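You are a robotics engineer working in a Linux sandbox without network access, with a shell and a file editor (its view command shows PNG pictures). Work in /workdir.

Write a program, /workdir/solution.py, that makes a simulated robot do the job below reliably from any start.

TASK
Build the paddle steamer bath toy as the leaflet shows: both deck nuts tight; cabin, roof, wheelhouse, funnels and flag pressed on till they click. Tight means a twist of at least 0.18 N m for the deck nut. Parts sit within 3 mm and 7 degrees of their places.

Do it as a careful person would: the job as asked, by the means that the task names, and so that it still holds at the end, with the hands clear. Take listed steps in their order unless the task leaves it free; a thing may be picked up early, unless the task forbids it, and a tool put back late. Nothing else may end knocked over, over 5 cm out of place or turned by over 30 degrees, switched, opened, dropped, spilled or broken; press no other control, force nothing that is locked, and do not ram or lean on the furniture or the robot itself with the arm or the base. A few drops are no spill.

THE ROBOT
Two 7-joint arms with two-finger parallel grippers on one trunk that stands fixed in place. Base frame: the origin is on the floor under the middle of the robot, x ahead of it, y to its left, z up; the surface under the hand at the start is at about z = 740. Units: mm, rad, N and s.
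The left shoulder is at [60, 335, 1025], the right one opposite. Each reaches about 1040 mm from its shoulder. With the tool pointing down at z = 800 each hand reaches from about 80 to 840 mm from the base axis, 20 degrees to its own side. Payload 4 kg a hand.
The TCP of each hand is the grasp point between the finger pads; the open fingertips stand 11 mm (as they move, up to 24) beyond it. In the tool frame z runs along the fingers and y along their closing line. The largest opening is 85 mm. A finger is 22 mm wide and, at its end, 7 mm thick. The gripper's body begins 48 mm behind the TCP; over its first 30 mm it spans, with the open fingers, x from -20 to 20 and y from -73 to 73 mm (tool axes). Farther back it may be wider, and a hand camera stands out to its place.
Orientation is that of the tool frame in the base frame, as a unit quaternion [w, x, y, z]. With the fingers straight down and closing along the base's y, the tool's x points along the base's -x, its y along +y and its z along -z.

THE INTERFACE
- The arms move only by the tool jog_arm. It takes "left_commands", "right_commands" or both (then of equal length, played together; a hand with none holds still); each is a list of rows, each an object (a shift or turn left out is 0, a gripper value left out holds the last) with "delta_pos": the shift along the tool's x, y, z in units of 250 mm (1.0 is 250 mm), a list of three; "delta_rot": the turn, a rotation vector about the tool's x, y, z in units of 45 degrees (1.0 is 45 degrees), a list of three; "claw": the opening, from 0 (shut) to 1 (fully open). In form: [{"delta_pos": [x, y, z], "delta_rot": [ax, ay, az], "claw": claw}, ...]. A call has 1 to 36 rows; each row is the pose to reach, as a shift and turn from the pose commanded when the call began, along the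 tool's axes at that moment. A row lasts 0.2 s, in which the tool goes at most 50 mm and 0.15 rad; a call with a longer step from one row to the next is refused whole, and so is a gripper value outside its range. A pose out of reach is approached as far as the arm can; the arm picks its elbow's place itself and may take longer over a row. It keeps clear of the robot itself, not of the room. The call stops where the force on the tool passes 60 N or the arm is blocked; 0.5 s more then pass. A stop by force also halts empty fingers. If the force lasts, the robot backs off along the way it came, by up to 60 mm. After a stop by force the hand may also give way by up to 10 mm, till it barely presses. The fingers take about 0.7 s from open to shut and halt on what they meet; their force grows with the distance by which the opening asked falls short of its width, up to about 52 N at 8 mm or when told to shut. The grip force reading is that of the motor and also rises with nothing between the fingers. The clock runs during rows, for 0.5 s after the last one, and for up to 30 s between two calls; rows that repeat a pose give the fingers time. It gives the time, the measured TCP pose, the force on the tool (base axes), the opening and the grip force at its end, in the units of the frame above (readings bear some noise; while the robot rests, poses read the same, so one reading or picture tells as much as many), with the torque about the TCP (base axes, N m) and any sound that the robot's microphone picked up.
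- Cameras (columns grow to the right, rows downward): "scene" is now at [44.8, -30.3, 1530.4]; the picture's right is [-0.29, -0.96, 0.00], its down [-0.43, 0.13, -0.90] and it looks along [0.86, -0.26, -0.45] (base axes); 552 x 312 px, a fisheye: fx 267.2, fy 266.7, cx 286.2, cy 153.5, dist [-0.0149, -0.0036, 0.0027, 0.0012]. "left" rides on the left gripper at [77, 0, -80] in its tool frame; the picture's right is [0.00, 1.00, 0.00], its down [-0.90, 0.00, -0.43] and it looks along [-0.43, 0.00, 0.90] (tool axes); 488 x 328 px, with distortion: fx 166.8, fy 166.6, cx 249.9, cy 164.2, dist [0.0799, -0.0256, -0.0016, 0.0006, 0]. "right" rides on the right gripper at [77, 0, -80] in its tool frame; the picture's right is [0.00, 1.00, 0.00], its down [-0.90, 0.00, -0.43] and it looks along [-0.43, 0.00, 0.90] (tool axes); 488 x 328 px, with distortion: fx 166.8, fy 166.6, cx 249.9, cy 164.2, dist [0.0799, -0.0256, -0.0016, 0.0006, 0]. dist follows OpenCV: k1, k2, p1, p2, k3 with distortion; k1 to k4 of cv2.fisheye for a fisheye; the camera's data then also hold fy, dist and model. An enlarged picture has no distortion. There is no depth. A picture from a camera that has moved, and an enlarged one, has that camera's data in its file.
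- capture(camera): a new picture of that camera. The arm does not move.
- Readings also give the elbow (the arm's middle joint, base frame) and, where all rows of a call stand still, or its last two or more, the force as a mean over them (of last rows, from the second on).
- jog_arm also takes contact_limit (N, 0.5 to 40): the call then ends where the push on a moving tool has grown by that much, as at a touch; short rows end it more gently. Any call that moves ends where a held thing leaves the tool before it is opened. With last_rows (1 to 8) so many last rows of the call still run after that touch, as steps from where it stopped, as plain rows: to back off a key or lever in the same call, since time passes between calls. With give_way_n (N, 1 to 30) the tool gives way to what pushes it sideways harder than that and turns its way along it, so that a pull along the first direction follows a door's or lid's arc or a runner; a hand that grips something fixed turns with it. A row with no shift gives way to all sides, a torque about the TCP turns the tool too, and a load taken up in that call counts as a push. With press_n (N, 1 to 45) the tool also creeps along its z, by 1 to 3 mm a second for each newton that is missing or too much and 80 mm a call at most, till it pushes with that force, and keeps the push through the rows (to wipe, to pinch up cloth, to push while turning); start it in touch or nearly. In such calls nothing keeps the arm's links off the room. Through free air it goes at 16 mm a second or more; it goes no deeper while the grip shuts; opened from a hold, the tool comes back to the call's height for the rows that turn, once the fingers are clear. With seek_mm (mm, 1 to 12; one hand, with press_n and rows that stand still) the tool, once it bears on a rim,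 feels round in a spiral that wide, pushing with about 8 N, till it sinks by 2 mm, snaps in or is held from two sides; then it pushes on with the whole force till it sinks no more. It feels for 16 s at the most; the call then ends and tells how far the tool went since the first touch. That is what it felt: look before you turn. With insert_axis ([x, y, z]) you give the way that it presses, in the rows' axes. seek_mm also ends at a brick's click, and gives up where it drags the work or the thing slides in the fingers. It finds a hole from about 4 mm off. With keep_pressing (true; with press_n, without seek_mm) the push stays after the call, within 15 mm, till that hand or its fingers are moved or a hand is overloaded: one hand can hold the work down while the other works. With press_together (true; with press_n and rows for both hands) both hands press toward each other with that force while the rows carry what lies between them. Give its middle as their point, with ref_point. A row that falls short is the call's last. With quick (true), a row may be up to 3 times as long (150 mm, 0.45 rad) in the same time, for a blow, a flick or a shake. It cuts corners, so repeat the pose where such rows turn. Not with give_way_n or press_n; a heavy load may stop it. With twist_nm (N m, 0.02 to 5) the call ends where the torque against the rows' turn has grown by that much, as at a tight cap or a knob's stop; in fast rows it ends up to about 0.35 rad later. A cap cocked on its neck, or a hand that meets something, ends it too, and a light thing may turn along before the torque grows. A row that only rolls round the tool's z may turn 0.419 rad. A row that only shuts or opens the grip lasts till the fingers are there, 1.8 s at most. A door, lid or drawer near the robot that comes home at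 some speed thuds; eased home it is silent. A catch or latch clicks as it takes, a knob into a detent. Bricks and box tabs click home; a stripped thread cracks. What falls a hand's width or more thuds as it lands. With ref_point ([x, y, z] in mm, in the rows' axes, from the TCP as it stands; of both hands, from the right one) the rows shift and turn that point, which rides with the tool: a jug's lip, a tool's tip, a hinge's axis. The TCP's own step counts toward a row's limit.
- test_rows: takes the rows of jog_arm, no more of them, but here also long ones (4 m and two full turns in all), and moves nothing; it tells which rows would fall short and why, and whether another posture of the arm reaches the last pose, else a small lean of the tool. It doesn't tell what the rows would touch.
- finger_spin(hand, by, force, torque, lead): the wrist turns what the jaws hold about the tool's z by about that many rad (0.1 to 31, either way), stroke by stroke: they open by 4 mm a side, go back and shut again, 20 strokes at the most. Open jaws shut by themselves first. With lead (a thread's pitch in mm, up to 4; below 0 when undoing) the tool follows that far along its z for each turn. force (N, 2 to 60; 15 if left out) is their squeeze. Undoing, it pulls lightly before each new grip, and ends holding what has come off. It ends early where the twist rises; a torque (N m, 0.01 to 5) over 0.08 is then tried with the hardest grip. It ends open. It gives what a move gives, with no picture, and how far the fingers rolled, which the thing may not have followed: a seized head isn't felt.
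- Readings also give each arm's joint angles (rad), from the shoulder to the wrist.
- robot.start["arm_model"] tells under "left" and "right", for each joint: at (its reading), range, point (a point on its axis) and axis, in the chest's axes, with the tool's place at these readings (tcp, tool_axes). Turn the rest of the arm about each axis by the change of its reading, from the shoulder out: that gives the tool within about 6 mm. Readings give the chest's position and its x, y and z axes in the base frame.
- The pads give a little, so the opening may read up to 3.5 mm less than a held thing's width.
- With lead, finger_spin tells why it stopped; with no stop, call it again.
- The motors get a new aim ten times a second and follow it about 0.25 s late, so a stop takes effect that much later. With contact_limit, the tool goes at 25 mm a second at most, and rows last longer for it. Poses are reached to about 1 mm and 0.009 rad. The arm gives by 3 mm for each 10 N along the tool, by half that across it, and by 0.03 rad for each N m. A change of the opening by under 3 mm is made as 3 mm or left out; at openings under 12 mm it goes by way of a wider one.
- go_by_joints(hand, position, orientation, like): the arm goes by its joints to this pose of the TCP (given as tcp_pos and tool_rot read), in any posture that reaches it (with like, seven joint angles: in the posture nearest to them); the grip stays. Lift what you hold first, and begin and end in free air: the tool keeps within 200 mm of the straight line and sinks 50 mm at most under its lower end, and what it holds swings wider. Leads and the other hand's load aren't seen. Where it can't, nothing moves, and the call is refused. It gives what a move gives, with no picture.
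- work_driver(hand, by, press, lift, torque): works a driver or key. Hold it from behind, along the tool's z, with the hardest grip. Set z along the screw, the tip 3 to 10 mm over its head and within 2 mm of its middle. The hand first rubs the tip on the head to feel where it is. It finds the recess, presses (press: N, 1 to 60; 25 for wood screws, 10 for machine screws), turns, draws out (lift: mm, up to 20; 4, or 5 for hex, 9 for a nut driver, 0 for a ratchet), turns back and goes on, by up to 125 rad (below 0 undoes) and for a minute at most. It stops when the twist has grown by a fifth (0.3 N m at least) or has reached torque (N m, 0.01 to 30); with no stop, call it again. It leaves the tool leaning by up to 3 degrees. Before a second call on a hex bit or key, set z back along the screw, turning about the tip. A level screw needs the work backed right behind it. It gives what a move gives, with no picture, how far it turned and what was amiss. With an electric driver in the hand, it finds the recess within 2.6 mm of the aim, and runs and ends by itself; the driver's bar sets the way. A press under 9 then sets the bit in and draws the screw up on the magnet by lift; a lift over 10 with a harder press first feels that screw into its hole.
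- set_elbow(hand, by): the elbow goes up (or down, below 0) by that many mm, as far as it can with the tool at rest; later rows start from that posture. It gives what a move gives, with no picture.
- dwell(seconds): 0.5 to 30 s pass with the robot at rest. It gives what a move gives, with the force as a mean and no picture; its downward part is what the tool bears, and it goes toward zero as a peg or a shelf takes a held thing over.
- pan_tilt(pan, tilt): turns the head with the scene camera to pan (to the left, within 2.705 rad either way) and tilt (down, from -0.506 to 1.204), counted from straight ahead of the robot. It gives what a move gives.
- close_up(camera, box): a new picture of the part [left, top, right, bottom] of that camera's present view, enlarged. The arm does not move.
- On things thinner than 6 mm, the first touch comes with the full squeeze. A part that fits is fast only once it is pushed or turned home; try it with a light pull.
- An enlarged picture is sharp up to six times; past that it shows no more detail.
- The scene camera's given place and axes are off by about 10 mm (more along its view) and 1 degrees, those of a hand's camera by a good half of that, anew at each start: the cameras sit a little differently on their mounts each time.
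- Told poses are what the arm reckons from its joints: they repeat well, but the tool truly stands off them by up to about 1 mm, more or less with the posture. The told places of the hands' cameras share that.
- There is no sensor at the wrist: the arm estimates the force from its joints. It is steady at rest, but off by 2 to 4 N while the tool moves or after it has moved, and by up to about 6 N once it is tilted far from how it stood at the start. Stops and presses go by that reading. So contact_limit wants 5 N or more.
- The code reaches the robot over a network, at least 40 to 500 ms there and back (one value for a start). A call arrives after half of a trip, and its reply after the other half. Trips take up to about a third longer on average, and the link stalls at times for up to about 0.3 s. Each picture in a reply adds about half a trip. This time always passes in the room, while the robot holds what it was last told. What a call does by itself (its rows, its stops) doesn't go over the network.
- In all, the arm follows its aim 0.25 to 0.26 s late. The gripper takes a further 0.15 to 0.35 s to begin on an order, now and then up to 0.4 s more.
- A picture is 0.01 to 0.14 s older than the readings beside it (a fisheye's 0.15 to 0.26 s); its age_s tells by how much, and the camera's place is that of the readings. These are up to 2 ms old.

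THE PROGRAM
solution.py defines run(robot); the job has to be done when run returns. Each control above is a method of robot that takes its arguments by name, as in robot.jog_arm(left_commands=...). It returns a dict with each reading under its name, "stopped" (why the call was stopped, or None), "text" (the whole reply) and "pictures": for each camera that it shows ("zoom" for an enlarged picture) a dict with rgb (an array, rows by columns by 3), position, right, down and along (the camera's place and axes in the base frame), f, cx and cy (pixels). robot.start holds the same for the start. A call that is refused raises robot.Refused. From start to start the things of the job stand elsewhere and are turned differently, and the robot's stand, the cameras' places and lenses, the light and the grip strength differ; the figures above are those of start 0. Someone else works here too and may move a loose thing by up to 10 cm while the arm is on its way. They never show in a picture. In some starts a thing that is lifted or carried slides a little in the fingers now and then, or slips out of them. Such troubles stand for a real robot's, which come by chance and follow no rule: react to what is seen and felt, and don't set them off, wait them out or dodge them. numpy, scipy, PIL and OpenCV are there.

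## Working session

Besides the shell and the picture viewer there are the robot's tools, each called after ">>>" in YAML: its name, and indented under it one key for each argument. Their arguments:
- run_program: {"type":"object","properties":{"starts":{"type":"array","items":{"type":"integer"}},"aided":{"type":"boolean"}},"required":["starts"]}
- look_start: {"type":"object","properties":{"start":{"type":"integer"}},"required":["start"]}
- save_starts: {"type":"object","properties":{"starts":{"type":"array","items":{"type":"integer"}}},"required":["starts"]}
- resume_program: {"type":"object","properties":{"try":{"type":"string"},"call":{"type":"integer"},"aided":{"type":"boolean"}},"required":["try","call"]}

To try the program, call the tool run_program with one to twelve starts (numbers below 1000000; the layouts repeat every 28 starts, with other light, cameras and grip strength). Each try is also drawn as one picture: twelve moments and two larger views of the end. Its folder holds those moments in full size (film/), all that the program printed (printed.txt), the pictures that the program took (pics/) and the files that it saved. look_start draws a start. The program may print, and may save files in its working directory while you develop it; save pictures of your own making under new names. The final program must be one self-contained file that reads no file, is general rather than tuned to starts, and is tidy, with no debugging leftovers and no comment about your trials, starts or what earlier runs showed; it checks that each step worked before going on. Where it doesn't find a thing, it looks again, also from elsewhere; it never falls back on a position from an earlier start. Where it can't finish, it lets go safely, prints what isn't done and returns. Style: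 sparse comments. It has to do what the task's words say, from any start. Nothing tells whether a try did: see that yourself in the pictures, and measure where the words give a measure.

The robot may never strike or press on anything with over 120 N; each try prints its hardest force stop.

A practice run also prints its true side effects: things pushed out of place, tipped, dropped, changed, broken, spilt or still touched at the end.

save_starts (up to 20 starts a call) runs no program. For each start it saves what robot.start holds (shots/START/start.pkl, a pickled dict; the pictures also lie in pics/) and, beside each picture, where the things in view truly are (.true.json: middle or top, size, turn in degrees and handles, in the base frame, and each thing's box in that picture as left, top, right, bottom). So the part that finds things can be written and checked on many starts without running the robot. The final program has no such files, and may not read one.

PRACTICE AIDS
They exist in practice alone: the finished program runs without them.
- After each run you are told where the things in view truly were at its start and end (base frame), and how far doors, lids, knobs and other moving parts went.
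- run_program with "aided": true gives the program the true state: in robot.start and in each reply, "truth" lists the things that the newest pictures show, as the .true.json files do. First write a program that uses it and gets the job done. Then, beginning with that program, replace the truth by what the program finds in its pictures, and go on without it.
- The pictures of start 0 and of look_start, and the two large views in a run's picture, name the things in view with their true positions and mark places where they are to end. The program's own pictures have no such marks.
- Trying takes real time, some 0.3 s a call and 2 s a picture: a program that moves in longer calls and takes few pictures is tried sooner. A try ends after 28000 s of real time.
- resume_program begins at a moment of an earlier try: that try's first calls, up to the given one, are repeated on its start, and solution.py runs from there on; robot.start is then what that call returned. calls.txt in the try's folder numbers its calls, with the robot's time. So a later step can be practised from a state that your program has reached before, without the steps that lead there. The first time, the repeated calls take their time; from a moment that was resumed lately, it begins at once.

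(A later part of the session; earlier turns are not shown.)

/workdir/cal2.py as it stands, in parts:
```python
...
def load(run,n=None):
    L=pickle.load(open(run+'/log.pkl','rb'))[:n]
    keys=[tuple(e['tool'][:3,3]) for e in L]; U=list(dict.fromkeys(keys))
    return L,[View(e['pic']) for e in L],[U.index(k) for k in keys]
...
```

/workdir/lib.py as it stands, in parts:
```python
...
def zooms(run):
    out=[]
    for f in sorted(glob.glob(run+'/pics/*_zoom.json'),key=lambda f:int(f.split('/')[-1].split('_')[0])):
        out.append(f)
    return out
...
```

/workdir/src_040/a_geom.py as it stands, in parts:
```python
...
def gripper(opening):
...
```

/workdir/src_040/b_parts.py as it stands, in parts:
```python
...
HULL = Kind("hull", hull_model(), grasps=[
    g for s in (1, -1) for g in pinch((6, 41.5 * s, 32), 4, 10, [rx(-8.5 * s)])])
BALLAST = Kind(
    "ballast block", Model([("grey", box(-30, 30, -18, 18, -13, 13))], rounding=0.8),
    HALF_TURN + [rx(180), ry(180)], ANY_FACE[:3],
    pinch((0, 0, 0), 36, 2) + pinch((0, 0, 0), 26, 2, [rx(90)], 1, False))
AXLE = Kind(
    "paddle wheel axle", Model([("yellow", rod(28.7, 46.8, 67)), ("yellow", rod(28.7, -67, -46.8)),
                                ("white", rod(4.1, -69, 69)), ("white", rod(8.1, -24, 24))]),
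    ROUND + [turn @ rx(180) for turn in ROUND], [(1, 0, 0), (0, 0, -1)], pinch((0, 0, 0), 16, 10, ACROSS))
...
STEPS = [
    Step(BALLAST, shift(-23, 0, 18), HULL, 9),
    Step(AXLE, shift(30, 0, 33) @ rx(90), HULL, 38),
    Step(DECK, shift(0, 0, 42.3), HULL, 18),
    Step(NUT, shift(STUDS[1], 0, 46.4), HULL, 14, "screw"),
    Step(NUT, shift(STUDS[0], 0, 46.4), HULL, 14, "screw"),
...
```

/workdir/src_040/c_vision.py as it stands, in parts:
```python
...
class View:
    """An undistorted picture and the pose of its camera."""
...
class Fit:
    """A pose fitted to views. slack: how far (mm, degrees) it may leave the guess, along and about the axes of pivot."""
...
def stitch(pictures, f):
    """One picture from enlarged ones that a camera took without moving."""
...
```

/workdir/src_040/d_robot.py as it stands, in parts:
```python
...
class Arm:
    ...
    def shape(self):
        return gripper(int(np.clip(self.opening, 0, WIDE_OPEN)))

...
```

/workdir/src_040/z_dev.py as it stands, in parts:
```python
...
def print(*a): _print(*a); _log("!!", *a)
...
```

```bash
cd /workdir; cat src/d_robot.py src/e_plan.py
```

```text
# ---------------------------------------------------------------- the robot

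HAND_CAMERA = shift(77, 0, -80) @ ry(-25.6) @ rz(90)
UPPER_ARM, FOREARM, HAND = 420.8, 314.4, 309.5
JOINT_LIMITS = np.array([3.054, 2.199, 3.054, 2.53, 3.054, 2.042, 3.054])
WIDE_OPEN = 85


class Setback(Exception):
    """Something didn't work out. Looking again and retrying may help."""


class Link:
    """The robot, its latest readings, and the catches it has heard take."""

    def __init__(self, robot):
        self.robot, self.state = robot, dict(robot.start)
        self.clicked, self.catches = False, 0

    def __call__(self, control, **arguments):
        try:
            reply = getattr(self.robot, control)(**arguments)
        except self.robot.Refused as refusal:
            raise Setback(f"{control} was refused: {refusal}") from refusal
        self.state.update(reply)
        sounds = "".join(re.findall("heard:.*", reply["text"]))
        clicks = len(re.findall("snap|click", sounds))
        self.clicked |= clicks > 0
        self.catches += clicks - sounds.count("pop")
        return reply


class Camera:
    def __init__(self, link, name):
        self.link, self.name, self.lens = link, name, link.state["pictures"][name]
        self.mount, self.gains = np.eye(4), np.ones(3)

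    def picture(self, middle, half):
        size = np.array(self.lens["rgb"].shape[1::-1])
        middle = np.clip(middle, half + 0.5, size - half - 0.5)
        return self.link("close_up", camera=self.name, box=np.r_[middle - half, middle + half].tolist())["pictures"]["zoom"]

    def view(self, picture):
        return View(picture, self.mount, self.gains)

    def balance(self, view, points, tint):
        """Sets the colour gains from points that mostly have that tint."""
        colours = sample(view.rgb, view.project(points)[None])[0][view.shows(points)]
        if len(colours) > 20:
            seen = np.median(colours / (colours.mean(1, keepdims=True) + 1e-3), 0)
            self.gains = self.gains * tint / np.clip(seen, 0.8, 1.25)


def spins(axis, angles):
    i, j = (axis + 1) % 3, (axis + 2) % 3
    matrices = np.zeros((*angles.shape, 3, 3))
    matrices[..., axis, axis] = 1
    matrices[..., i, i] = matrices[..., j, j] = np.cos(angles)
    matrices[..., j, i], matrices[..., i, j] = np.sin(angles), -np.sin(angles)
    return matrices


class Arm:
    def __init__(self, link, name):
        self.link, self.name, self.side = link, name, 1 if name == "left" else -1
        self.shoulder = np.array([60, 330 * self.side, 1025])
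        self.parking = shift(290, 590 * self.side, 960) @ rz(30 * self.side) @ rx(180)
        self.camera, self.bracket = Camera(link, name), HAND_CAMERA
        self.part = self.hold = self.way_back = self.other = None
        self.steadying = False

    def read(self, name):
        return np.array(self.link.state[f"{self.name}_{name}"], float)

    @property
    def tool(self):
        return twist(np.r_[self.read("tcp_pos"), Rotation.from_quat(np.roll(self.read("tool_rot"), -1)).as_rotvec()])

    @property
    def opening(self):
        return float(self.read("opening"))

    @property
    def shape(self):
        return gripper(int(np.clip(self.opening, 0, WIDE_OPEN)))

    def postures(self, tools):
        """For each tool pose: how awkward it is (inf when out of reach), and the best joint angles."""
        wrist = tools[:, :3, 3] - HAND * tools[:, :3, 2] - self.shoulder
        span = np.clip(norm(wrist, axis=1, keepdims=True), 200, 734)
        ahead = unit(wrist)
        up = unit([0, 0, 1] - ahead * ahead[:, 2:])
        along = (UPPER_ARM ** 2 - FOREARM ** 2 + span ** 2) / (2 * span)
        swivel = np.radians(np.arange(-20, 71, 15))[:, None, None]
        elbow = ahead * along + np.sqrt(UPPER_ARM ** 2 - along ** 2) * (
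            up * np.cos(swivel) + np.cross(up, ahead) * self.side * np.sin(swivel))
        q1, q2 = np.arctan2(elbow[..., 1], elbow[..., 0]), np.arccos(elbow[..., 2] / UPPER_ARM)
        frame = spins(2, q1) @ spins(1, q2)
        forearm = ((ahead * span - elbow)[..., None, :] @ frame)[..., 0, :]
        q3, q4 = np.arctan2(forearm[..., 1], forearm[..., 0]), np.arccos(forearm[..., 2] / FOREARM)
        rest = np.swapaxes(frame @ spins(2, q3) @ spins(1, q4), -1, -2) @ (tools[:, :3, :3] * [-1, -1, 1])
        q5, q6 = np.arctan2(rest[..., 1, 2], rest[..., 0, 2]), np.arccos(np.clip(rest[..., 2, 2], -1, 1))
        q7 = np.arctan2(rest[..., 2, 1], -rest[..., 2, 0])
        joints = np.stack([-self.side * q1, q2, self.side * q3, q4, self.side * q5, q6, self.side * q7], -1)
        room = JOINT_LIMITS - np.abs(joints)
        cost = (0.7 * (swivel[..., 0] - 0.2) ** 2 + 5 * np.sum(np.maximum(0.6 - room, 0) ** 2, -1) + 0.1 * q5 ** 2
                + 1.5 * ramp(q4, 0.6, 0.2) ** 2 + 1.5 * ramp(q6, 0.5, 0.1))
        cost[(room.min(-1) < 0.12) | (q4 < 0.2)] = np.inf
        return cost.min(0), joints[cost.argmin(0), np.arange(len(tools))]

    def within_reach(self, tool):
        wrist = tool[:3, 3] - HAND * tool[:3, 2] - self.shoulder
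        excess = max(0, norm(wrist[:2]) - np.sqrt(max(731.7 ** 2 - wrist[2] ** 2, 0)))
        return shift(*-excess * unit(wrist[:2])) @ tool

    def drawn_back(self, tool):
        """Pointing down with much the same spin, high up and at an easy distance."""
        facing = heading(tool[:3, 3] - HAND * tool[:3, 2] - self.shoulder)
        return shift(*self.shoulder) @ rz(facing) @ shift(450) @ rz(np.clip(self._chart(tool)[6] - facing, -150, 150)) @ rx(180)

    def _chart(self, tool):
        """Place, lean and spin. The spin jumps only where the last joint can't pass."""
        swing = unit(np.cross([0, 0, -1], tool[:3, 2])) * np.radians(180 - lean(tool))
        facing = heading(tool[:3, 3] - HAND * tool[:3, 2] - self.shoulder)
        spin = heading(twist(np.r_[0, 0, 0, -swing])[:3, :3] @ tool[:3, 0])
        return np.r_[tool[:3, 3], swing, facing + wrap(spin - facing)]

    def spin_to(self, tool):
        return self._chart(tool)[6] - self._chart(self.tool)[6]

    def path(self, *stops, pace=45.0):
        """Rows through the stops, easing into and out of each."""
        poses = []
        for start, end in zip(stops, stops[1:]):
            a, b = self._chart(start), self._chart(end)
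            if alike(start, end, 120, 12):
                b[6] = a[6] + wrap(b[6] - a[6])
            count = int(1.6 * max(norm(b[:3] - a[:3]) / pace, (norm(b[3:6] - a[3:6]) + np.radians(abs(b[6] - a[6]))) / 0.148)) + 1
            for share in (1 - np.cos(np.arange(1, count + 1) * np.pi / count)) / 2:
                c = a + (b - a) * share
                poses.append(twist(c) @ rz(c[6]) @ rx(180))
        return poses

    def _rows(self, origin, poses, opening=None):
        claw = {} if opening is None else {"claw": float(np.clip(opening / WIDE_OPEN, 0, 1))}
        changes = [untwist(inv(origin) @ pose) for pose in poses]
        for before, change in zip(changes, changes[1:]):
            if norm((change - before)[3:]) > np.pi:
                change[3:] -= 2 * np.pi * unit(change[3:])
        return {f"{self.name}_commands": [
            {"delta_pos": (c[:3] / 250).tolist(), "delta_rot": (c[3:] * 4 / np.pi).tolist(), **claw} for c in changes]}

    def can_follow(self, poses):
        poses = poses[::-(1 + len(poses) // 36)][::-1]
        return "fall short" not in self.link("test_rows", **self._rows(self.tool, poses))["text"]

    def jog(self, poses, opening=None, **options):
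        """Moves through the poses and tells why it stopped early, if it did."""
        origin = self.tool
        for i in range(0, len(poses), 36):
            stopped = self.link("jog_arm", **self._rows(origin, poses[i:i + 36], opening), **options)["stopped"]
            if stopped:
                return stopped
            origin = poses[i:i + 36][-1]
        return None

    def glide(self, *stops, pace=45.0):
        stopped = self.jog(self.path(self.tool, *stops, pace=pace) + [stops[-1]] * 2)
        if stopped or norm(self.read("wrist_force")) > 13:
            raise Setback(f"the {self.name} arm {stopped or 'has met something'}")

    def rise(self, by):
        self.ease_off()
        self.glide(shift(z=by) @ self.tool, pace=20)

    def feel(self, way, force):
        """Moves along way till it meets that much force, and tells how far it got."""
        start, count = self.tool, int(min(norm(way) / 2.5, 33)) + 1
        self.jog([shift(*np.multiply(way, min(i, count) / count)) @ start for i in range(1, count + 2)], contact_limit=force)
        return (self.tool - start)[:3, 3] @ unit(np.array(way, float))

    def _pressing_way(self):
        """Down, and a little towards the shoulder, since the arm gives outwards under load."""
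        return unit(np.r_[0.2 * unit((self.shoulder - self.tool[:3, 3])[:2]), -1])

    def press(self, force, **options):
        way = [0, 0, -1] if "seek_mm" in options else self._pressing_way()
        self.jog([self.tool] * 10, press_n=force, insert_axis=(way @ self.tool[:3, :3]).tolist(), **options)

    def deepen(self, force):
        """Changes the push by about that much."""
        self.jog([shift(*0.65 * force * share * self._pressing_way()) @ self.tool for share in (0.3, 0.7, 1, 1)])

    def ease_off(self):
        for _ in range(3):
            if self.read("wrist_force")[2] > 7:
                self.deepen(-self.read("wrist_force")[2])

    def grip(self, opening):
        self.jog([self.tool] * 2, opening)
        return self.opening

    def wind_back(self):
        """Rolls the wrist to where it has half a turn ahead of it."""
        self.jog([self.tool @ rz(a) for a in np.linspace(0, -90 - self.side * np.degrees(self.read("joint angles")[6]), 13)])

    def swing_to(self, tool, detours=2):
        try:
            self.link("go_by_joints", hand=self.name, position=tool[:3, 3].tolist(), like=self.postures(tool[None])[1][0].tolist(),
                      orientation=np.roll(Rotation.from_matrix(tool[:3, :3]).as_quat(), 1).tolist())
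        except Setback:
            if not detours:
                raise
            way = self.path(self.tool, tool)
            for stop in (self.within_reach(shift(z=50) @ way[len(way) // 2]), tool):
                self.swing_to(stop, detours - 1)

    def measure_bracket(self, views):
        """Finds the camera's told place on the hand. Spun views tell it apart from the small offset in the tool's readings."""
        axes = np.vstack([np.c_[view.tool[:3, :3], np.eye(3, 2)] for view in views])
        gaps = np.concatenate([(view.tool - view.reading)[:3, 3] - [0, 0, 0.5] for view in views])
        self.bracket = shift(*np.linalg.lstsq(axes, gaps, rcond=None)[0][:3]) @ self.bracket

    def look(self, points, margin=8.0):
        """A view that frames the points."""
        lens = self.camera.lens
        local = apply(inv(self.tool @ self.bracket @ self.camera.mount), points)
        local = np.vstack([local + [s * margin, s * margin, 0] for s in (1, -1)])
        flat = np.clip(local[:, :2] / np.maximum(local[:, 2:], 1), [-1.35, -0.95], [1.35, 0.95])
        matrix = np.array([[lens["f"], 0, lens["cx"]], [0, lens["fy"], lens["cy"]], [0, 0, 1]])
        pixels = cv2.projectPoints(level(flat, 1), np.zeros(3), np.zeros(3), matrix, np.array(lens["dist"], float))[0][:, 0]
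        size = np.array(lens["rgb"].shape[1::-1])
        half = size / 2 * np.clip(np.max(np.ptp(pixels, axis=0) / size), 1 / 6, 0.99)
        view = self.camera.view(self.camera.picture((pixels.min(0) + pixels.max(0)) / 2, half))
        view.tool, view.reading = view.told @ inv(self.bracket), self.tool
        view.blockers = [(self.shape, view.tool), (self.other.shape, self.other.tool)]
        return view


# ---------------------------------------------------------------- what lies where, and how to move it

HOVER, BERTH_GAP = 50, 12
FOOTPRINT = Model([(None, p) for p in (np.vstack([level(PLAN, 0), level(PLAN, 60)]), box(1, 59, -69, 69, 0, 60),
                                       box(135, 180, -12, 12, 0, 60))], spacing=9)


class Part:
    def __init__(self, kind):
        self.kind, self.pose, self.lost_at, self.failed_grasps = kind, None, None, []
        # Once the part is on the boat: where it belongs, whether it has clicked or is tight, and how often it was worked on.
        self.seat, self.fast, self.handlings = None, False, 0

    @property
    def centre(self):
        return apply(self.pose, self.kind.model.centre)

    @property
    def corners(self):
        return apply(self.pose, self.kind.model.corners)

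    def lose(self):
        self.lost_at, self.pose, self.seat = self.centre, None, None


class Bench:
    def __init__(self):
        self.top, self.area = 740.0, np.array([480.0, 1080, -680, 680])
        self.leaflet, self.boat = Part(LEAFLET), Part(HULL)
        self.trays = [Part(GREEN_TRAY), Part(GREY_TRAY)]
        self.loose = [Part(step.kind) for step in sorted(STEPS, key=lambda step: -step.kind.model.radius)]
        self.built, self.berth, self.mast_lean = [(HULL, np.eye(4))], None, np.eye(4)

    def floor(self, point):
        inside = any(within(apply(inv(t.pose), point), (-143, 143, -118, 118)) for t in self.trays if t.pose is not None)
        return self.top + TRAY_FLOOR * inside

    def ground(self, model, pose):
        """The floor under a part, taken from the part itself where it rests on it."""
        floor, lowest = self.floor(apply(pose, model.centre)), apply(pose, model.corners)[:, 2].min()
        return lowest if lowest < floor + 2.5 else floor

    def things(self, *without):
        return [(p.kind.obstacle, p.pose) for p in [self.leaflet, self.boat, *self.trays, *self.loose]
                if p.pose is not None and p not in without]

    def cloud(self, *without):
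        return np.vstack([apply(pose, model.cloud) for model, pose in self.things(*without)] + [np.zeros((1, 3))])

    def move_boat(self, pose):
        change, self.boat.pose = pose @ inv(self.boat.pose), pose
        for part in self.loose:
            if part.seat is not None:
                part.pose, part.seat = change @ part.pose, change @ part.seat

    def attach(self, part, place):
        self.loose.remove(part)
        self.built.insert(0 if part.kind is DECK else len(self.built), (part.kind, place))
        # Parts with play say nothing about where the boat is.
        solids = [(None if kind in (AXLE, BALLAST) else colour, apply(at, p)) for kind, at in self.built for colour, p in kind.model.solids]
        marks = [(colour, apply(at, p)) for kind, at in self.built for colour, p in kind.model.marks]
        grasps = [g._replace(tool=at @ g.tool) for kind, at in self.built if kind in (BALLAST, DECK, CABIN) for g in kind.grasps]
        rounding = np.concatenate([kind.model.rounding for kind, _ in self.built])
        self.boat.kind = Kind("boat", Model(solids, marks, 3, rounding), grasps=grasps)

    def place_of(self, kind):
        return next(place for built, place in self.built if built is kind)

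    def berths(self, left, right):
        """Places for the hull where each arm can work on its end, each with its cost."""
        scenery = KDTree(self.cloud(self.boat, *self.loose)[:, :2])
        middle = self.area[2:].mean()
        berths = []
        for x, y, yaw in itertools.product(range(65, 190, 15), range(-130, 131, 10), range(-150, -74, 15)):
            pose = shift(self.area[0] + x, middle + y, self.boat.pose[2, 3]) @ rz(yaw)
            outline = apply(pose, FOOTPRINT.cloud)[:, :2]
            spots = apply(pose, [(x, 0, 0) for x in (MAST_X, *STUDS, 15)])
            far_left, far_right = (norm((spots - arm.shoulder)[:, :2], axis=1) for arm in (left, right))
            if outline[:, 0].min() < self.area[0] - 5 or max(*far_left[:2], far_right[2], min(far_left[3], far_right[3])) > 685:
                continue
            gap = scenery.query(outline, distance_upper_bound=30)[0].min()
            if gap > 10:
                gaps = np.array([*self.gaps(pose).values(), 60])
                berths.append((pose, ramp(far_right, 640, 780) @ [1, 1, 2, 2] + ramp(far_left[3], 640, 780) + ((yaw + 120) / 45) ** 2
                               + ramp(gap, 25, 10) + 3 * ramp(gaps.min(), 55, 10) + 3 * np.sum(gaps < BERTH_GAP)
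                               + 1.5 * ramp(spots[:, 0].min() - self.area[0], 100, 40) + ramp(far_left[0], 650, 685)))
        if not berths:
            raise Setback("there is no room for the hull")
        return sorted(berths, key=lambda berth: berth[1])[:60]

    def gaps(self, berth):
        return {p: FOOTPRINT.clearance(berth, apply(p.pose, p.kind.model.cloud[::5]), 60) for p in self.loose if p.pose is not None}

    def in_the_way(self, berth):
        return [part for part, gap in self.gaps(berth).items() if gap < BERTH_GAP]

    def free_spots(self, part, arms, berth):
        """A few roomy places off the berth to put a part down, each with its cost."""
        places = grid(np.arange(self.area[0] + 60, 760, 10), range(-450, 451, 10), [0])
        cloud = np.vstack([self.cloud(part), apply(berth, FOOTPRINT.cloud)])
        room = KDTree(cloud[:, :2]).query(places[:, :2])[0] - part.kind.model.radius
        elbow_room = KDTree(cloud[cloud[:, 2] > self.top + 25, :2]).query(places[:, :2])[0]
        cost = np.where(room > 5, 2 * ramp(room, 30, 5) + 1.5 * ramp(elbow_room, 130, 30) + ramp(places[:, 0] - self.area[0], 120, 60), np.inf)
        far = [norm((places - arm.shoulder)[:, :2], axis=1) for arm in arms]
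        spots = []
        for reach in (np.maximum(*far), far[1], far[1], far[0]):
            best = np.argmin(cost + 3 * ramp(reach, 600, 850))
            if np.isfinite(cost[best]):
                spots.append((shift(*places[best, :2], self.floor(places[best])), cost[best]))
                cost[norm(places - places[best], axis=1) < 70] = np.inf
        return spots


Move = collections.namedtuple("Move", "cost arm grasp target opening release final")


class Planner:
    """Chooses the arm, the grasp and the target for moving one part. may_brush: the fingertips may touch what lies against it."""

    def __init__(self, bench, arms, part, most_slant=93, keep_off=(), more_grasps=(), may_brush=False):
        self.bench, self.arms, self.part, self.kind, self.most_slant = bench, arms, part, part.kind, most_slant
        self.cloud = np.vstack([bench.cloud(part), *keep_off])
        if may_brush:
            self.cloud = self.cloud[norm(self.cloud - part.centre, axis=1) > 40]
        self.grasps = [*self.kind.grasps, *more_grasps]
        self.tools, self.widths, self.costs, self.finals = map(np.array, zip(*self.grasps))
        self.rooms, self.encloses = {}, functools.cache(self._encloses)

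    def effort(self, arm, tools, widths, floor):
        """Cost of tool poses as far as the arm and the surface go."""
        cost = np.full(len(tools), np.inf)
        fine = np.zeros(len(tools), bool)
        for width in set(widths):
            corners = gripper(width + 6).corners
            heights = tools[widths == width, 2, :3] @ corners.T - np.where(corners[:, 2] < -30, 6, 0.1)
            fine[widths == width] = heights.min(1) + (tools[:, 2, 3] - floor)[widths == width] > 0
        fine &= (tools[:, 2, 2] < -np.cos(np.radians(self.most_slant))) & (np.abs(tools[:, 2, 1]) < 0.5)
        if fine.any():
            tools, again = np.unique(tools[fine].round(4) + 0.0, axis=0, return_inverse=True)
            strain = np.maximum(arm.postures(tools)[0], arm.postures(shift(z=HOVER) @ tools)[0])
            slant = 1.2 * np.arccos(-tools[:, 2, 2]) + 1.5 * np.maximum(-tools[:, 2, 0], 0) + 4 * np.abs(tools[:, 2, 1])
            cost[fine] = (strain + slant)[again.ravel()]
        return cost

    def room(self, tool, width):
        """Cost of having things close by the fingers, and the opening that suits."""
        key = (width, *tool.round(3).ravel())
        if key not in self.rooms:
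            shut = gripper(width + 1).clearance(tool, self.cloud, 5)
            free, opening = 0, width
            for gap in (7, 4.5, 2.5, 1.5):
                if shut > 0.5 and free < min(gap, 4):
                    wider = min(width + 2 * gap, WIDE_OPEN)
                    free, opening = max((free, opening), (gripper(wider).clearance(tool, self.cloud, min(gap, 5)), wider))
            self.rooms[key] = (4 * ramp(free, 5, 0.5) ** 2 if free > 0.5 else np.inf), opening
        return self.rooms[key]

    def _encloses(self, index):
        return gripper(self.widths[index] + 4).clearance(self.tools[index], self.kind.model.cloud, 1) > 0.6

    def options(self, source, targets, final):
        """Rows of (least cost, arm, grasp, target, turn), cheapest first."""
        poses, extras = map(np.array, zip(*targets))
        floors = np.array([self.bench.ground(self.kind.model, pose) for pose in [*poses, source]])
        rows = [np.zeros((0, 5))]
        for a, arm in enumerate(self.arms):
            picks = source @ self.tools
            cost = self.effort(arm, picks, self.widths, floors[-1]) + np.where(self.finals | (not final), self.costs, np.inf)
            for known, extra in [(arm.tool, -0.4)] + [(tool, 3) for tool in self.part.failed_grasps]:
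                cost += extra * ((np.sum(picks[:, :3, :3] * known[:3, :3], (1, 2)) > 2.97) & (norm((picks - known)[:, :2, 3], axis=1) < 15))
            usable = (g for g in np.argsort(cost)
                      if np.isfinite(cost[g]) and self.encloses(g) and np.isfinite(self.room(picks[g], self.widths[g])[0]))
            usable = np.fromiter(itertools.islice(usable, 100), int)
            g, t, k = (i.ravel() for i in np.meshgrid(usable, range(len(poses)), range(len(self.kind.turns))))
            total = cost[g] + extras[t] + self.effort(arm, poses[t] @ self.kind.turns[k] @ self.tools[g], self.widths[g], floors[t])
            rows.append(np.c_[total, np.full(len(g), a), g, t, k][np.isfinite(total)])
        rows = np.vstack(rows)
        return rows[np.argsort(rows[:, 0])]

    def best(self, source, targets, final=True, onward=lambda index: 0, limit=np.inf):
        move = None
        for least, *indices in self.options(source, targets, final) if targets else ():
            if least >= limit:
                break
            a, g, t, k = map(int, indices)
            grasp, target = self.grasps[g], targets[t][0] @ self.kind.turns[k]
            tight, opening = self.room(source @ grasp.tool, grasp.width)
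            if least + tight < limit and least + tight + onward(t) < limit:
                cramped, release = self.room(target @ grasp.tool, grasp.width)
                if least + tight + cramped + onward(t) < limit:
                    limit = least + tight + cramped + onward(t)
                    move = Move(limit, self.arms[a], grasp, target, opening, release, final)
        return move

    def straight_to(self, target):
        return self.best(self.part.pose, [(target, 0)])

    def off(self, berth, onward=lambda pose: 0, limit=np.inf):
        """The best move to a free spot off the berth, if any. onward: the cost of going on from a pose."""
        bench, part = self.bench, self.part
        as_it_lies = shift(*-part.centre[:2], -part.corners[:, 2].min()) @ part.pose
        rests = [(rest, 3) for rest in self.kind.resting_poses(45) if self.kind.steady(rest)]
        rests += [(shift(z=2) @ turn @ as_it_lies, 6) for turn in ROUND[::3]]
        stages = [(spot @ rest, cost + extra) for spot, cost in bench.free_spots(part, self.arms, berth) for rest, extra in rests]
        floor = max(bench.floor(part.centre), part.corners[:, 2].min())
        planner = Planner(bench, self.arms, part, more_grasps=improvised_grasps(self.kind.model, part.pose, floor))
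        return planner.best(part.pose, stages, False, functools.cache(lambda index: onward(stages[index][0])), limit)

    def towards(self, targets):
        """The move to one of the targets, or to a stop on the way that allows a better grasp."""
        direct = self.best(self.part.pose, targets)
        if direct and direct.cost < 8 or self.kind is HULL:
            return direct

        def onward(pose):
            move = self.best(pose, targets)
            return move.cost if move else 20 + lean(pose @ inv(targets[0][0])) / 10

        return self.off(self.bench.boat.pose, onward, direct.cost if direct else np.inf) or direct
```

```bash
cd /workdir; cat mock.py; echo ------; cat t_ready.py; echo ------; cat t_424.py; echo ------; cat t_shape.py; echo -----; cat lib.py; cat ed.py; cat build.py
```

```text
"""Replays the set-up phase of a final-build run from its stored pictures (ideal arm)."""
from lib import *
class Over(BaseException): pass
class Mock:
    class Refused(Exception): pass
    def __init__(s,run):
        s.run=run; s.z=zooms(run); s.k=0; s.n=0
        s.calls=[l.split()[-1] for l in open(run+'/calls.txt')]
        pics={c:load(f'{run}/pics/000_{c}.json') for c in ('scene','left','right')}
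        s.tool={h:View(pics[h]).told@inv(HAND_CAMERA) for h in ('left','right')}; s.op=dict(left=85.,right=85.)
        s.start=dict(s.state(),pictures=pics)
    def state(s,text=''):
        d=dict(text=text,stopped=None)
        for h,t in s.tool.items(): d.update({h+'_tcp_pos':t[:3,3].tolist(),h+'_tool_rot':np.roll(Rotation.from_matrix(t[:3,:3]).as_quat(),1).tolist(),h+'_opening':s.op[h],h+'_wrist_force':[0,0,0]})
        return d
    def pan_tilt(s,**a): return s.state()
    def test_rows(s,**a): return s.state()
    def go_by_joints(s,hand,position,orientation,like):
        s.tool[hand]=twist(np.r_[position,Rotation.from_quat(np.roll(orientation,-1)).as_rotvec()]); return s.state()
    def jog_arm(s,**a):
        if 'contact_limit' in a: raise Over
        for h in s.tool:
            if h+'_commands' in a:
                r=a[h+'_commands'][-1]; s.tool[h]=s.tool[h]@twist(np.r_[np.array(r['delta_pos'])*250,np.array(r['delta_rot'])*np.pi/4]); s.op[h]=85*r.get('claw',s.op[h]/85)
        return s.state()
    def close_up(s,camera,box):
        if s.k>=len(s.z): raise Over
        p=load(s.z[s.k]); p['name']=os.path.basename(s.z[s.k]).split('_')[0]; s.k+=1; s.last=p
        if (camera=='scene')!=(p['position'][2]>1400): print('out of step at',p['name']); raise Over
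        if camera!='scene':
            e=norm((View(p).told@inv(HAND_CAMERA)-s.tool[camera])[:3,3])
            if e>40: print('  far off at',p['name'],round(e))
        return dict(s.state(),pictures=dict(zoom=p))
def fmt(x):
    if isinstance(x,np.ndarray) and x.shape==(4,4): return '<%.1f %.1f %.1f h %.0f %.0f %.0f>'%(*x[:3,3],heading(x[:3,0]),lean(x),heading(x[:3,2]))
    return '%.2f'%x if isinstance(x,(float,np.floating)) else str(x)
def talk(*a): print(' ',*map(fmt,a))
def pic(run,n): return load(f'{run}/pics/{n:03d}_zoom.json')
class FakeArm:
    """Hands out stored pictures, in the given order."""
    def __init__(s,run,side,numbers,opening=85):
        c=pickle.load(open(run+'/cams.pkl','rb')); s.mount,s.gains=c[1+side]; s.bracket=c[3][side]; s.run,s.numbers,s.opening,s.part,s.seen=run,list(numbers),opening,None,[]
    def look(s,*a):
        v=View(pic(s.run,s.numbers.pop(0)),s.mount,s.gains); v.tool=v.told@inv(s.bracket); v.blockers=[(gripper(s.opening),v.tool)]; s.seen.append(v); return v
def staged(run,done,hull,yaw):
    b=Builder(R0); be=b.bench; c=pickle.load(open(run+'/cams.pkl','rb')); be.area=c[5]
    for p,pose in zip([be.leaflet,be.boat,*be.trays],c[4]): p.pose=pose
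    for st in STEPS[:done]: be.attach(next(p for p in be.loose if p.kind is st.kind),st.place)
    be.boat.pose=shift(*hull,740)@rz(yaw)@shift(-8); return b
------
import lib; from mock import *
run=glob.glob('/workdir/runs/*'+sys.argv[1])[-1]
if len(sys.argv)>2: lib.note=talk
r=Mock(run); b=Builder(r)
try: b.persist(b.get_ready)
except Over: print('over')
for p in [b.bench.leaflet,b.bench.boat,*b.bench.trays,*b.bench.loose]: print(p.kind.name, None if p.pose is None else p.centre.round(),end='; ')
pickle.dump([(c.mount,c.gains) for c in [b.head]+[a.camera for a in b.arms]]+[[a.bracket for a in b.arms],[p.pose for p in [b.bench.leaflet,b.bench.boat,*b.bench.trays]],b.bench.area],open(run+'/cams.pkl','wb'))
------
import lib; from mock import *
lib.note=talk
run='/workdir/runs/043_start424'
b=staged(run,12,(635,-13),-81); be=b.bench; st=STEPS[12]; part=next(p for p in be.loose if p.kind is FLAG)
part.seat=be.boat.pose@st.place; part.pose=shift(z=1)@part.seat@rz(118); talk('true',be.boat.pose,part.pose)
ims=[]
for side,ns in ((0,[757,758,759,760,761]),(1,[767,768,769,770,771])):
    for s in (0,1): print(s, norm(np.array(pic(run,ns[0])['position'])-[60,330-660*s,1025]).round(),end=' ')
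    a=FakeArm(run,int(sys.argv[1][side]),ns)
    v=a.look(); f=Fit(be.boat.kind.model,be.boat.pose,[v],(4,4,.5,.2,.2,2),5,be.things(be.boat)); talk('first',f.score,f.pose)
    ims.append(overlay(v,[(be.boat.kind.model,f.pose)],1))
    a.numbers=ns[2:] if f.score>.55 else ns[:]
    try: b.gauge(a,part,st)
    except Setback as e: print(e)
    v=a.seen[-2]; ims.append(overlay(v,[(FLAG.model,part.pose)] if part.pose is not None else [],1)); ims.append(np.dstack([v.colour('green')*255]*3).astype('u1'))
    talk(part.pose)
mosaic(ims,3)
------
from mock import *
END={400:(646,22,-90.4),402:(605,-3,-106.3),405:(630,-76,-76.5),407:(610,89,-122.6),409:(568,-57,-91.2),411:(583,16,-91),413:(609,-9,-122.4),414:(667,115,-121),417:(604,30,-116),421:(599,89,-91.7)}
views=[]
for s,(x,y,yaw) in END.items():
    run=glob.glob(f'/workdir/runs/04?_start{s}')[0]; b=staged(run,12,(x,y),yaw); be=b.bench; M=be.boat.kind.model
    ns=[int(os.path.basename(f).split('_')[0]) for f in zooms(run)][-75:]; k=0
    for n in ns:
        if pic(run,n)['position'][2]>1400: continue
        c=[]
        for side in (0,1):
            v=FakeArm(run,side,[n]).look()
            if v.shows(apply(be.boat.pose,M.points)).mean()<.3: break
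            c.append((Fit(M,be.boat.pose,[v],(2,2,.5,.2,.2,1),4),v))
        if not c: continue
        f,v=max(c,key=lambda c:c[0].score)
        if f.score>.45:
            v.pose=inv(f.pose)@v.pose; v.blockers=[(m,inv(f.pose)@p) for m,p in v.blockers]; v._maps={}
            views.append((dict(rgb=np.clip(v.rgb,0,255).astype('u1'),pose=v.pose,f=v.f,middle=v.middle,tool=v.blockers[0][1],score=f.score,start=s))); k+=1
    print(s,k,end='; ',flush=True)
pickle.dump(views,open('/workdir/boatviews.pkl','wb'))
-----
import glob,pickle,json,sys,time,os
os.environ['OPENBLAS_NUM_THREADS']='1'
for _f in sorted(glob.glob('/workdir/src/[a-y]_*.py')): exec(compile(open(_f).read(),_f,'exec'))
np.set_printoptions(precision=2,suppress=True,linewidth=200)
def overlay(v,items,s=2,others=()):
    im=cv2.resize(np.clip(v.rgb,0,255).astype('u1'),None,fx=s,fy=s,interpolation=cv2.INTER_CUBIC)
    for m,pose in items:
        i,o=m.edges_seen(apply(inv(pose),v.pose[:3,3])); w=apply(pose,m.points[i]); w=w[v.shows(w,others)]
        for q in (v.project(w)+.5)*s-.5: cv2.circle(im,tuple(np.round(q*8).astype(int)),6,(255,0,255) if m.solids[0][0]!='red' else (0,255,255),-1,cv2.LINE_AA,3)
    return im
def mosaic(ims,cols,name='/workdir/pics/m.png'):
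    h=max(i.shape[0] for i in ims);w=max(i.shape[1] for i in ims);M=np.zeros((h*((len(ims)+cols-1)//cols),w*cols,3),'u1')
    for k,i in enumerate(ims): M[k//cols*h:k//cols*h+i.shape[0],k%cols*w:k%cols*w+i.shape[1]]=i
    cv2.imwrite(name,M[...,::-1])
def truth(layout):
    seen={}
    for c in ['scene','left','right']:
        for t in json.load(open(f'/workdir/shots/{layout%28}/pics/000_{c}.true.json'))['things']:
            if 'centre' in t: seen[(t['name'],tuple(t['centre']))]=t
    return list(seen.values())
def zooms(run):
    out=[]
    for f in sorted(glob.glob(run+'/pics/*_zoom.json'),key=lambda f:int(f.split('/')[-1].split('_')[0])):
        out.append(f)
    return out
def load(f):
    p=json.load(open(f)); p['rgb']=cv2.imread(f[:-5]+'.png')[...,::-1].copy(); return p
def note(*a): pass
def pano(run):
    if os.path.exists(run+'/survey.pkl'):
        T=pickle.load(open(run+'/survey.pkl','rb'))['tiles']; return stitch([T[1],T[0],T[2]],1150)
    return stitch([load(f) for f in zooms(run)[:3]],1150)
def mk(d):
    m=Model.__new__(Model); m.__dict__=dict(d); m.__dict__.setdefault('cores',m.points); m.__dict__.setdefault('fillets',0*m.points[:,:1]); return m
class Run:
    def __init__(s,run):
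        s.run=glob.glob('/workdir/runs/*'+run)[-1] if not os.path.exists(run) else run; s.fits=pickle.load(open(s.run+'/log.pkl','rb'))['fits']; s.z=zooms(s.run)
    def view(s,src):
        v=View(pano(s.run) if src[0] is None else stitch([load(s.z[i]) for i in src[0]],1150) if isinstance(src[0],list) else load(s.z[src[0]]),src[1],src[2]); v.blockers=[(mk(m),p) for m,p in src[3]]; v.tool=v.told@inv(HAND_CAMERA); return v
    def fit(s,i):
        f=dict(s.fits[i]); f['model']=mk(f['model']); f['others']=[(mk(m),p) for m,p in f['others']]; f['views']=[s.view(x) for x in f['views']]; return f
class R0: start=dict(pictures=dict(left=0,right=0,scene=0),left_tcp_pos=[250,520,1000],right_tcp_pos=[250,-520,1000],left_tool_rot=[0,0,1,0],right_tool_rot=[0,0,1,0],left_opening=85,right_opening=85)
def true_pose(kind,t):
    R=rz(t['yaw'])@(rx(90) if t['tilt']>45 or kind is AXLE else np.eye(4))
    return shift(*t['centre'])@R@shift(*-kind.model.centre)
def true_bench(k):
    w=Builder(R0); b=w.bench; tr=truth(k); last=lambda n:n.split()[-1]
    for t in tr:
        if 'tray' in t['name']: b.trays['grey' in t['name']].pose=shift(*t['centre'][:2],740)@rz(wrap(2*(t['yaw']+90))/2)
        if 'leaflet' in t['name']: b.leaflet.pose=shift(*t['centre'][:2],740)@rz(t['yaw']+90)@shift(-95)
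        if 'hull' in t['name']: b.boat.pose=true_pose(HULL,t)
    if b.trays[0].pose is None: t=[t for t in tr if last(t['name'])=='mast'][0]; b.trays[0].pose=shift(*t['centre'][:2],740)@rz(t['yaw']+90)@shift(-40,88)
    if b.trays[1].pose is None: b.trays[1].pose=shift(682,b.trays[0].pose[1,3]+645,740)
    mid=b.trays[0].pose[1,3]+320; b.area=np.array([504,1080,mid-586,mid+586])
    if b.leaflet.pose is None: b.leaflet.pose=shift(865,mid,740)
    for t in tr:
        p=next((p for p in b.loose if p.pose is None and last(p.kind.name)==last(t['name'])),None)
        if p:
            p.pose=true_pose(p.kind,t); s=p.kind.settled(p.pose,b.floor(p.centre))
            if abs(apply(s,p.kind.model.centre)[2]-t['centre'][2])<1.6 and not(p.kind is RUDDER and t['tilt']<45): p.pose=s
    return w
def sub(p,*pairs):
    import glob
    p=glob.glob('/workdir/src/'+p+'_*.py')[0] if len(p)==1 else p
    s=open(p).read()
    for a,b in zip(pairs[::2],pairs[1::2]):
        if isinstance(a,tuple):
            i=s.index(a[0]); j=s.index(a[1],i+1) if a[1] else len(s); s=s[:i]+b+s[j:]
        else:
            assert a in s,(p,a)
            s=s.replace(a,b)
    open(p,'w').write(s)
import glob,sys,re
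dev=len(sys.argv)<2 or sys.argv[1]!='final'
s=''.join(open(f).read() for f in sorted(glob.glob('/workdir/src/[a-y]_*.py')))
if dev:
    for f in sys.argv[1:]: s+='\n'+open(f).read()
    s+=open('/workdir/src/z_dev.py').read()
else: s=re.sub(r'.*# DEV\n','',s)
open('/workdir/solution.py','w').write(s); compile(s,'solution.py','exec'); print(len(s.split('\n')),'lines')
```

```bash
cd /workdir; cat > t_shape2.py <<'E'
from mock import *
raw=pickle.load(open('boatviews.pkl','rb'))
def mkview(d):
    v=View.__new__(View); v.pose=d['pose']; v.told=d['pose']; v.f=d['f']; v.middle=d['middle']; v.rgb=d['rgb'].astype(np.float32)
    v.lab=cv2.cvtColor(np.minimum(v.rgb/255,1),cv2.COLOR_RGB2Lab); v.size=np.array(v.rgb.shape[1::-1]); v.blockers=[(gripper(85),d['tool'])]; v._maps={}; v.start=d['start']; return v
views=[mkview(d) for d in raw]
print(len(views), np.round(np.percentile([d['score'] for d in raw],[0,10,50,90,100]),2))
items=[(HULL,np.eye(4))]+[(s.kind,s.place) for s in STEPS[:12]]
for k,(kind,place) in enumerate(items):
    if kind in (BALLAST,AXLE): continue
    others=[(kk.model,p) for j,(kk,p) in enumerate(items) if j!=k]
    out=[]
    for s in sorted({v.start for v in views}):
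        vs=[v for v in views if v.start==s][:14]
        f=Fit(kind.model,place,vs,(3,3,3,.05,.05,.3),2.5,others,pivot=place)
        out.append(np.r_[(f.pose-place)[:3,3],f.score])
    out=np.array(out); print(kind.name,place[:3,3],'median',np.median(out,0),'sd',out.std(0),flush=True)
E
time python3 t_shape2.py
```

```text
211 [0.45 0.49 0.57 0.72 0.84]
hull [0. 0. 0.] median [ 0.16  0.04 -0.78  0.54] sd [0.77 0.55 0.81 0.33]
deck [ 0.   0.  42.3] median [ 0.2   0.01 -0.04  0.88] sd [0.12 0.06 0.14 0.07]
deck nut [102.    0.   46.4] median [-0.13  0.   -0.02  0.81] sd [0.32 0.5  0.4  0.12]
deck nut [-72.    0.   46.4] median [-0.11 -0.63 -0.17  0.64] sd [0.25 0.31 0.75 0.05]
cabin [15.   0.  46.7] median [0.35 0.04 0.34 0.37] sd [0.43 0.09 0.6  0.09]
cabin roof [15.   0.  77.1] median [0.06 0.04 0.28 0.77] sd [0.13 0.06 0.36 0.05]
wheelhouse [-19.    0.   88.2] median [ 0.99 -0.03 -0.01  0.68] sd [0.26 0.06 0.45 0.05]
funnel [17.   0.  88.2] median [ 0.04 -0.04 -0.1   0.68] sd [0.17 0.05 0.24 0.11]
funnel [49.   0.  88.2] median [ 0.09 -0.05 -0.09  0.74] sd [0.2  0.08 0.33 0.11]
mast [-111.     0.    47.3] median [-0.67  0.07  0.    0.3 ] sd [0.48 0.11 0.67 0.06]
lookout basket [-111.     0.   107.4] median [-0.24  0.07  0.29  0.47] sd [0.45 0.12 0.61 0.1 ]
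real	0m22.426s
user	0m20.304s
sys	0m2.169s
```

```bash
cd /workdir; python3 t_424.py 10; cat runs/043_start424/printed.txt | head -20
```

```text
  true <633.7 -5.1 740.0 h -81 0 0> <616.4 104.5 870.3 h 37 0 0>
0 502.0 1 673.0   first 0.45 <635.1 -5.9 739.5 h -82 0 -142>
  sight 0.45 0.61 [ 1.25 -0.87 -0.46  0.01 -0.02 -0.63 -0.48] <635.1 -5.9 739.5 h -82 0 -142>
  spot boat 0.50 0.60 <634.2 -6.5 739.5 h -81 1 -27>
  sight 0.50 0.61 [-0.07  0.89 -0.42  0.01 -0.03 -0.2  -0.48] <635.1 -6.1 739.6 h -82 0 -171>
  boat 0.47 0.39 [-0.38 -0.06  0.01 -0.05 -0.01 -0.09 -0.93]
  host 0.80 0.17 [ 0.07 -0.05  0.   -0.16  0.02 -0.   -0.02]
  RESULT flag 0.54 1.00 <0.0 0.2 -0.2 h 118 0 -86>
  <618.9 103.8 868.7 h 36 0 99>
0 648.0 1 785.0   first 0.39 <635.7 -7.8 740.0 h -81 0 -169>
  sight 0.44 0.86 [ 1.   -1.54  0.45  0.07 -0.08  0.72  0.28] <635.7 -7.6 740.5 h -81 0 -140>
  spot boat 0.48 0.87 <636.6 -6.1 741.8 h -81 1 -164>
  sight 0.42 0.87 [-0.39 -1.31  0.49  0.04 -0.09  0.33  0.25] <635.7 -7.6 740.5 h -81 0 -157>
  boat 0.43 0.38 [-0.16  0.28  0.08  0.01 -0.01 -0.01 -0.11]
  host 0.28 0.13 [ 0.2   0.09 -0.   -1.15  2.66  0.   -0.11]
  RESULT flag 0.10 0.81 <0.6 0.3 -4.1 h 116 2 -151>
the flag is not on the boat
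  None
Trying again: the left arm stopped in row 7 (left hand): the held thing left the tool; the commanded pose is now the measured one
Trying again: the flag is not on the boat
Trying again: the flag is nowhere to be seen
Trying again: the flag is nowhere to be seen
Trying again: the flag is nowhere to be seen
Trying again: the flag is nowhere to be seen
Trying again: the flag is nowhere to be seen
Trying again: the flag is nowhere to be seen
Stopped: the flag is nowhere to be seen. Not done: flag, rudder, last check of the catches.
```

View /workdir/pics/m.png

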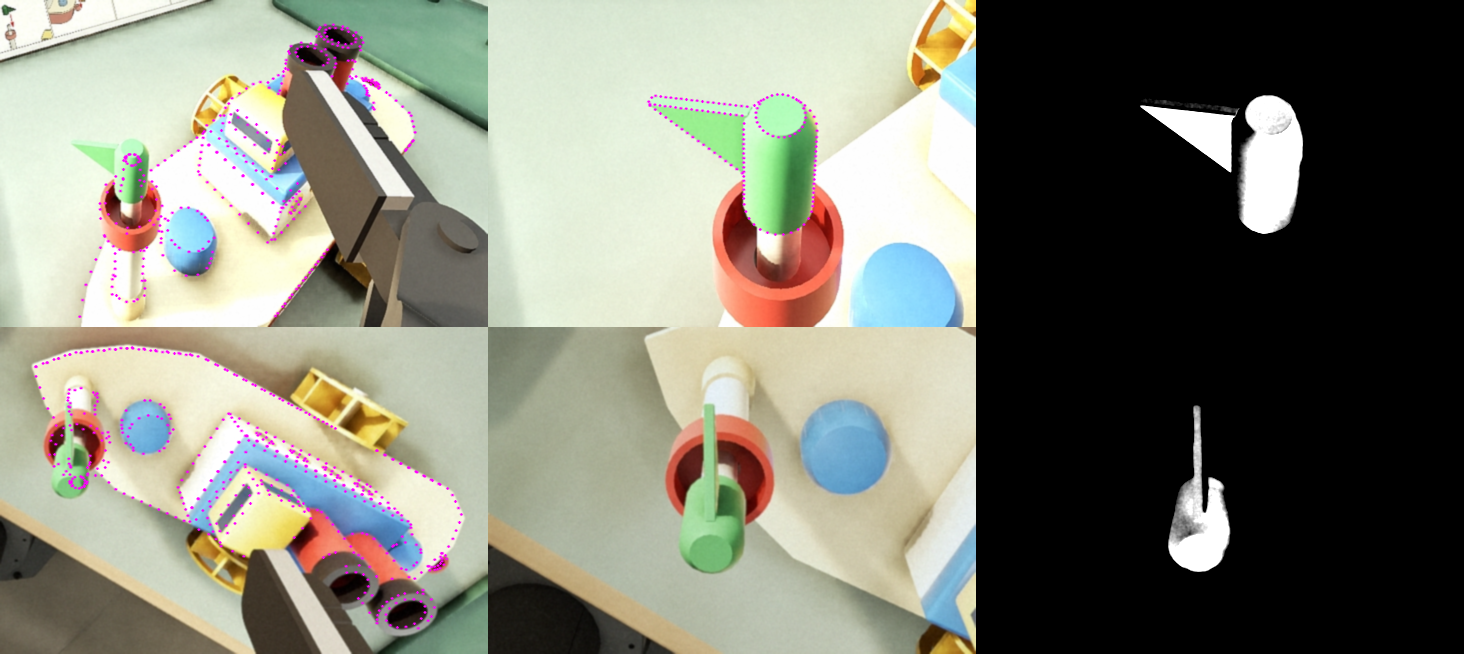

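```bash
cd /workdir; cat > t_427.py <<'E'
import lib; from mock import *
run='/workdir/runs/043_start427'
z=zooms(run); sc=[i for i,f in enumerate(z) if load(f)['position'][2]>1400]; print(sc[:15],len(z))
c=pickle.load(open(run+'/cams.pkl','rb')); print(c[0][1],c[1][1],c[2][1],c[5])
v=View(stitch([load(z[i]) for i in sc[3:6]],1150),*c[0])
im=np.clip(v.rgb,0,255).astype('u1'); print(im.shape)
cv2.imwrite('pics/m.png',im[...,::-1])
E
python3 t_427.py; cat o427.txt | cut -c1-200 | head -90
```

```text
[0, 1, 2, 11, 12, 13, 14, 15, 16, 85, 86, 87, 97, 98, 99] 112
[0.97 1.01 1.06] [0.95 1.   1.06] [0.96 1.01 1.05] [ 494. 1080. -576.  604.]
(653, 1725, 3)
  spot leaflet 0.83 1.00 <877.4 69.8 740.3 h 2 4 -48>
  spot hull 0.61 1.00 <692.5 38.8 740.2 h 178 2 163>
  spot hull 0.90 0.89 <684.9 34.6 737.2 h 178 1 106>
  spot hull 0.90 0.95 <683.5 32.2 735.6 h 178 0 -102>
  spot hull 0.84 1.00 <686.5 30.5 735.9 h 178 0 -12>
  mount right [ 76.76   0.34 -80.87] <-0.7 -1.7 -5.0 h 0 0 45> <685.0 32.4 740.0 h 178 0 0> rms 0.19 [0.96 1.01 1.05]
  spot hull 0.78 0.89 <685.8 30.3 736.7 h 177 1 -92>
  spot hull 0.88 0.93 <685.5 31.1 734.6 h 178 1 88>
  spot hull 0.86 1.00 <687.6 32.2 734.5 h 178 1 28>
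  mount left [ 77.48  -0.17 -80.03] <2.5 -0.3 -6.0 h -0 1 155> <685.5 31.3 740.0 h 177 0 0> rms 0.20 [0.95 1.   1.06]
  head <3.9 -13.8 -1.7 h 0 1 79> [0.97 1.01 1.06] 0.57
  spot leaflet 0.83 0.99 <864.7 61.0 741.1 h 3 6 -40>
  spot green tray 0.67 1.00 <687.2 -306.8 739.0 h -0 1 34>
  spot grey tray
  spot deck 0.14 1.00 <688.3 283.2 740.0 h -165 1 -116>
  spot paddle wheel axle 0.72 1.00 <734.8 277.3 768.5 h 179 90 2>
  spot cabin 0.63 1.00 <790.7 -256.3 743.9 h 90 2 -166>
  spot cabin roof 0.76 1.00 <707.3 -255.9 743.7 h -90 1 -139>
  spot mast 0.72 0.87 <726.8 -392.5 743.2 h 21 2 -61>
  spot ballast block 0.38 0.88 <784.0 239.2 753.0 h 3 3 -81>
  spot rudder 0.51 1.00 <1060.4 -424.8 774.2 h 52 5 95>
  spot funnel 0.62 1.00 <655.4 -355.6 756.1 h 164 90 -26>
  spot funnel 0.55 1.00 <605.4 -203.6 756.2 h 180 91 -2>
  spot wheelhouse 0.66 1.00 <794.8 -368.4 743.8 h 90 1 123>
  spot flag 0.32 1.00 <645.1 -145.1 746.2 h -27 91 -117>
  spot deck nut 0.84 1.00 <584.8 -143.4 740.0 h 1 0 -101>
  spot deck nut 0.81 1.00 <580.4 -225.4 744.0 h -0 1 -174>
  spot lookout basket 0.71 1.00 <592.6 -307.9 743.9 h 3 3 -47>
  spot deck 0.21 1.00 <459.6 311.6 740.1 h -90 0 169>
  spot ballast block 0.48 0.84 <787.7 240.9 752.8 h 2 1 -42>
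  spot ballast block 0.48 0.84 <787.6 240.7 752.8 h 2 1 -21>
  spot rudder 0.52 0.51 <1085.7 -410.4 775.4 h 109 8 109>
  spot rudder 0.56 0.51 <1085.5 -410.4 775.6 h 109 8 110>
  spot funnel 0.70 1.00 <604.2 -205.2 754.7 h 5 87 -2>
  spot funnel 0.71 1.00 <604.1 -205.3 754.8 h 14 88 -2>
  spot flag 0.51 1.00 <632.0 -160.8 745.8 h 88 89 -2>
  spot flag 0.51 1.00 <631.9 -161.0 745.8 h 89 89 -1>
  spot deck 0.30 0.90 <448.9 -518.2 740.0 h 90 0 94>
  spot deck
  spot deck 0.30 0.66 <448.7 -293.2 740.0 h 90 1 114>
  spot deck
  spot deck 0.33 0.94 <449.6 79.6 740.0 h 90 0 163>
  spot deck
  spot deck 0.68 0.83 <679.5 389.3 740.4 h 2 1 -117>
  spot deck 0.64 0.84 <679.1 388.8 740.8 h 2 1 -106>
leaflet [893.  60. 781.]; hull [677.  32. 770.]; green tray [ 687. -307.  744.]; grey tray None; deck [679. 389. 751.]; paddle wheel axle [735. 277. 768.]; cabin [ 790. -257.  762.]; cabin roof [ 707.
```

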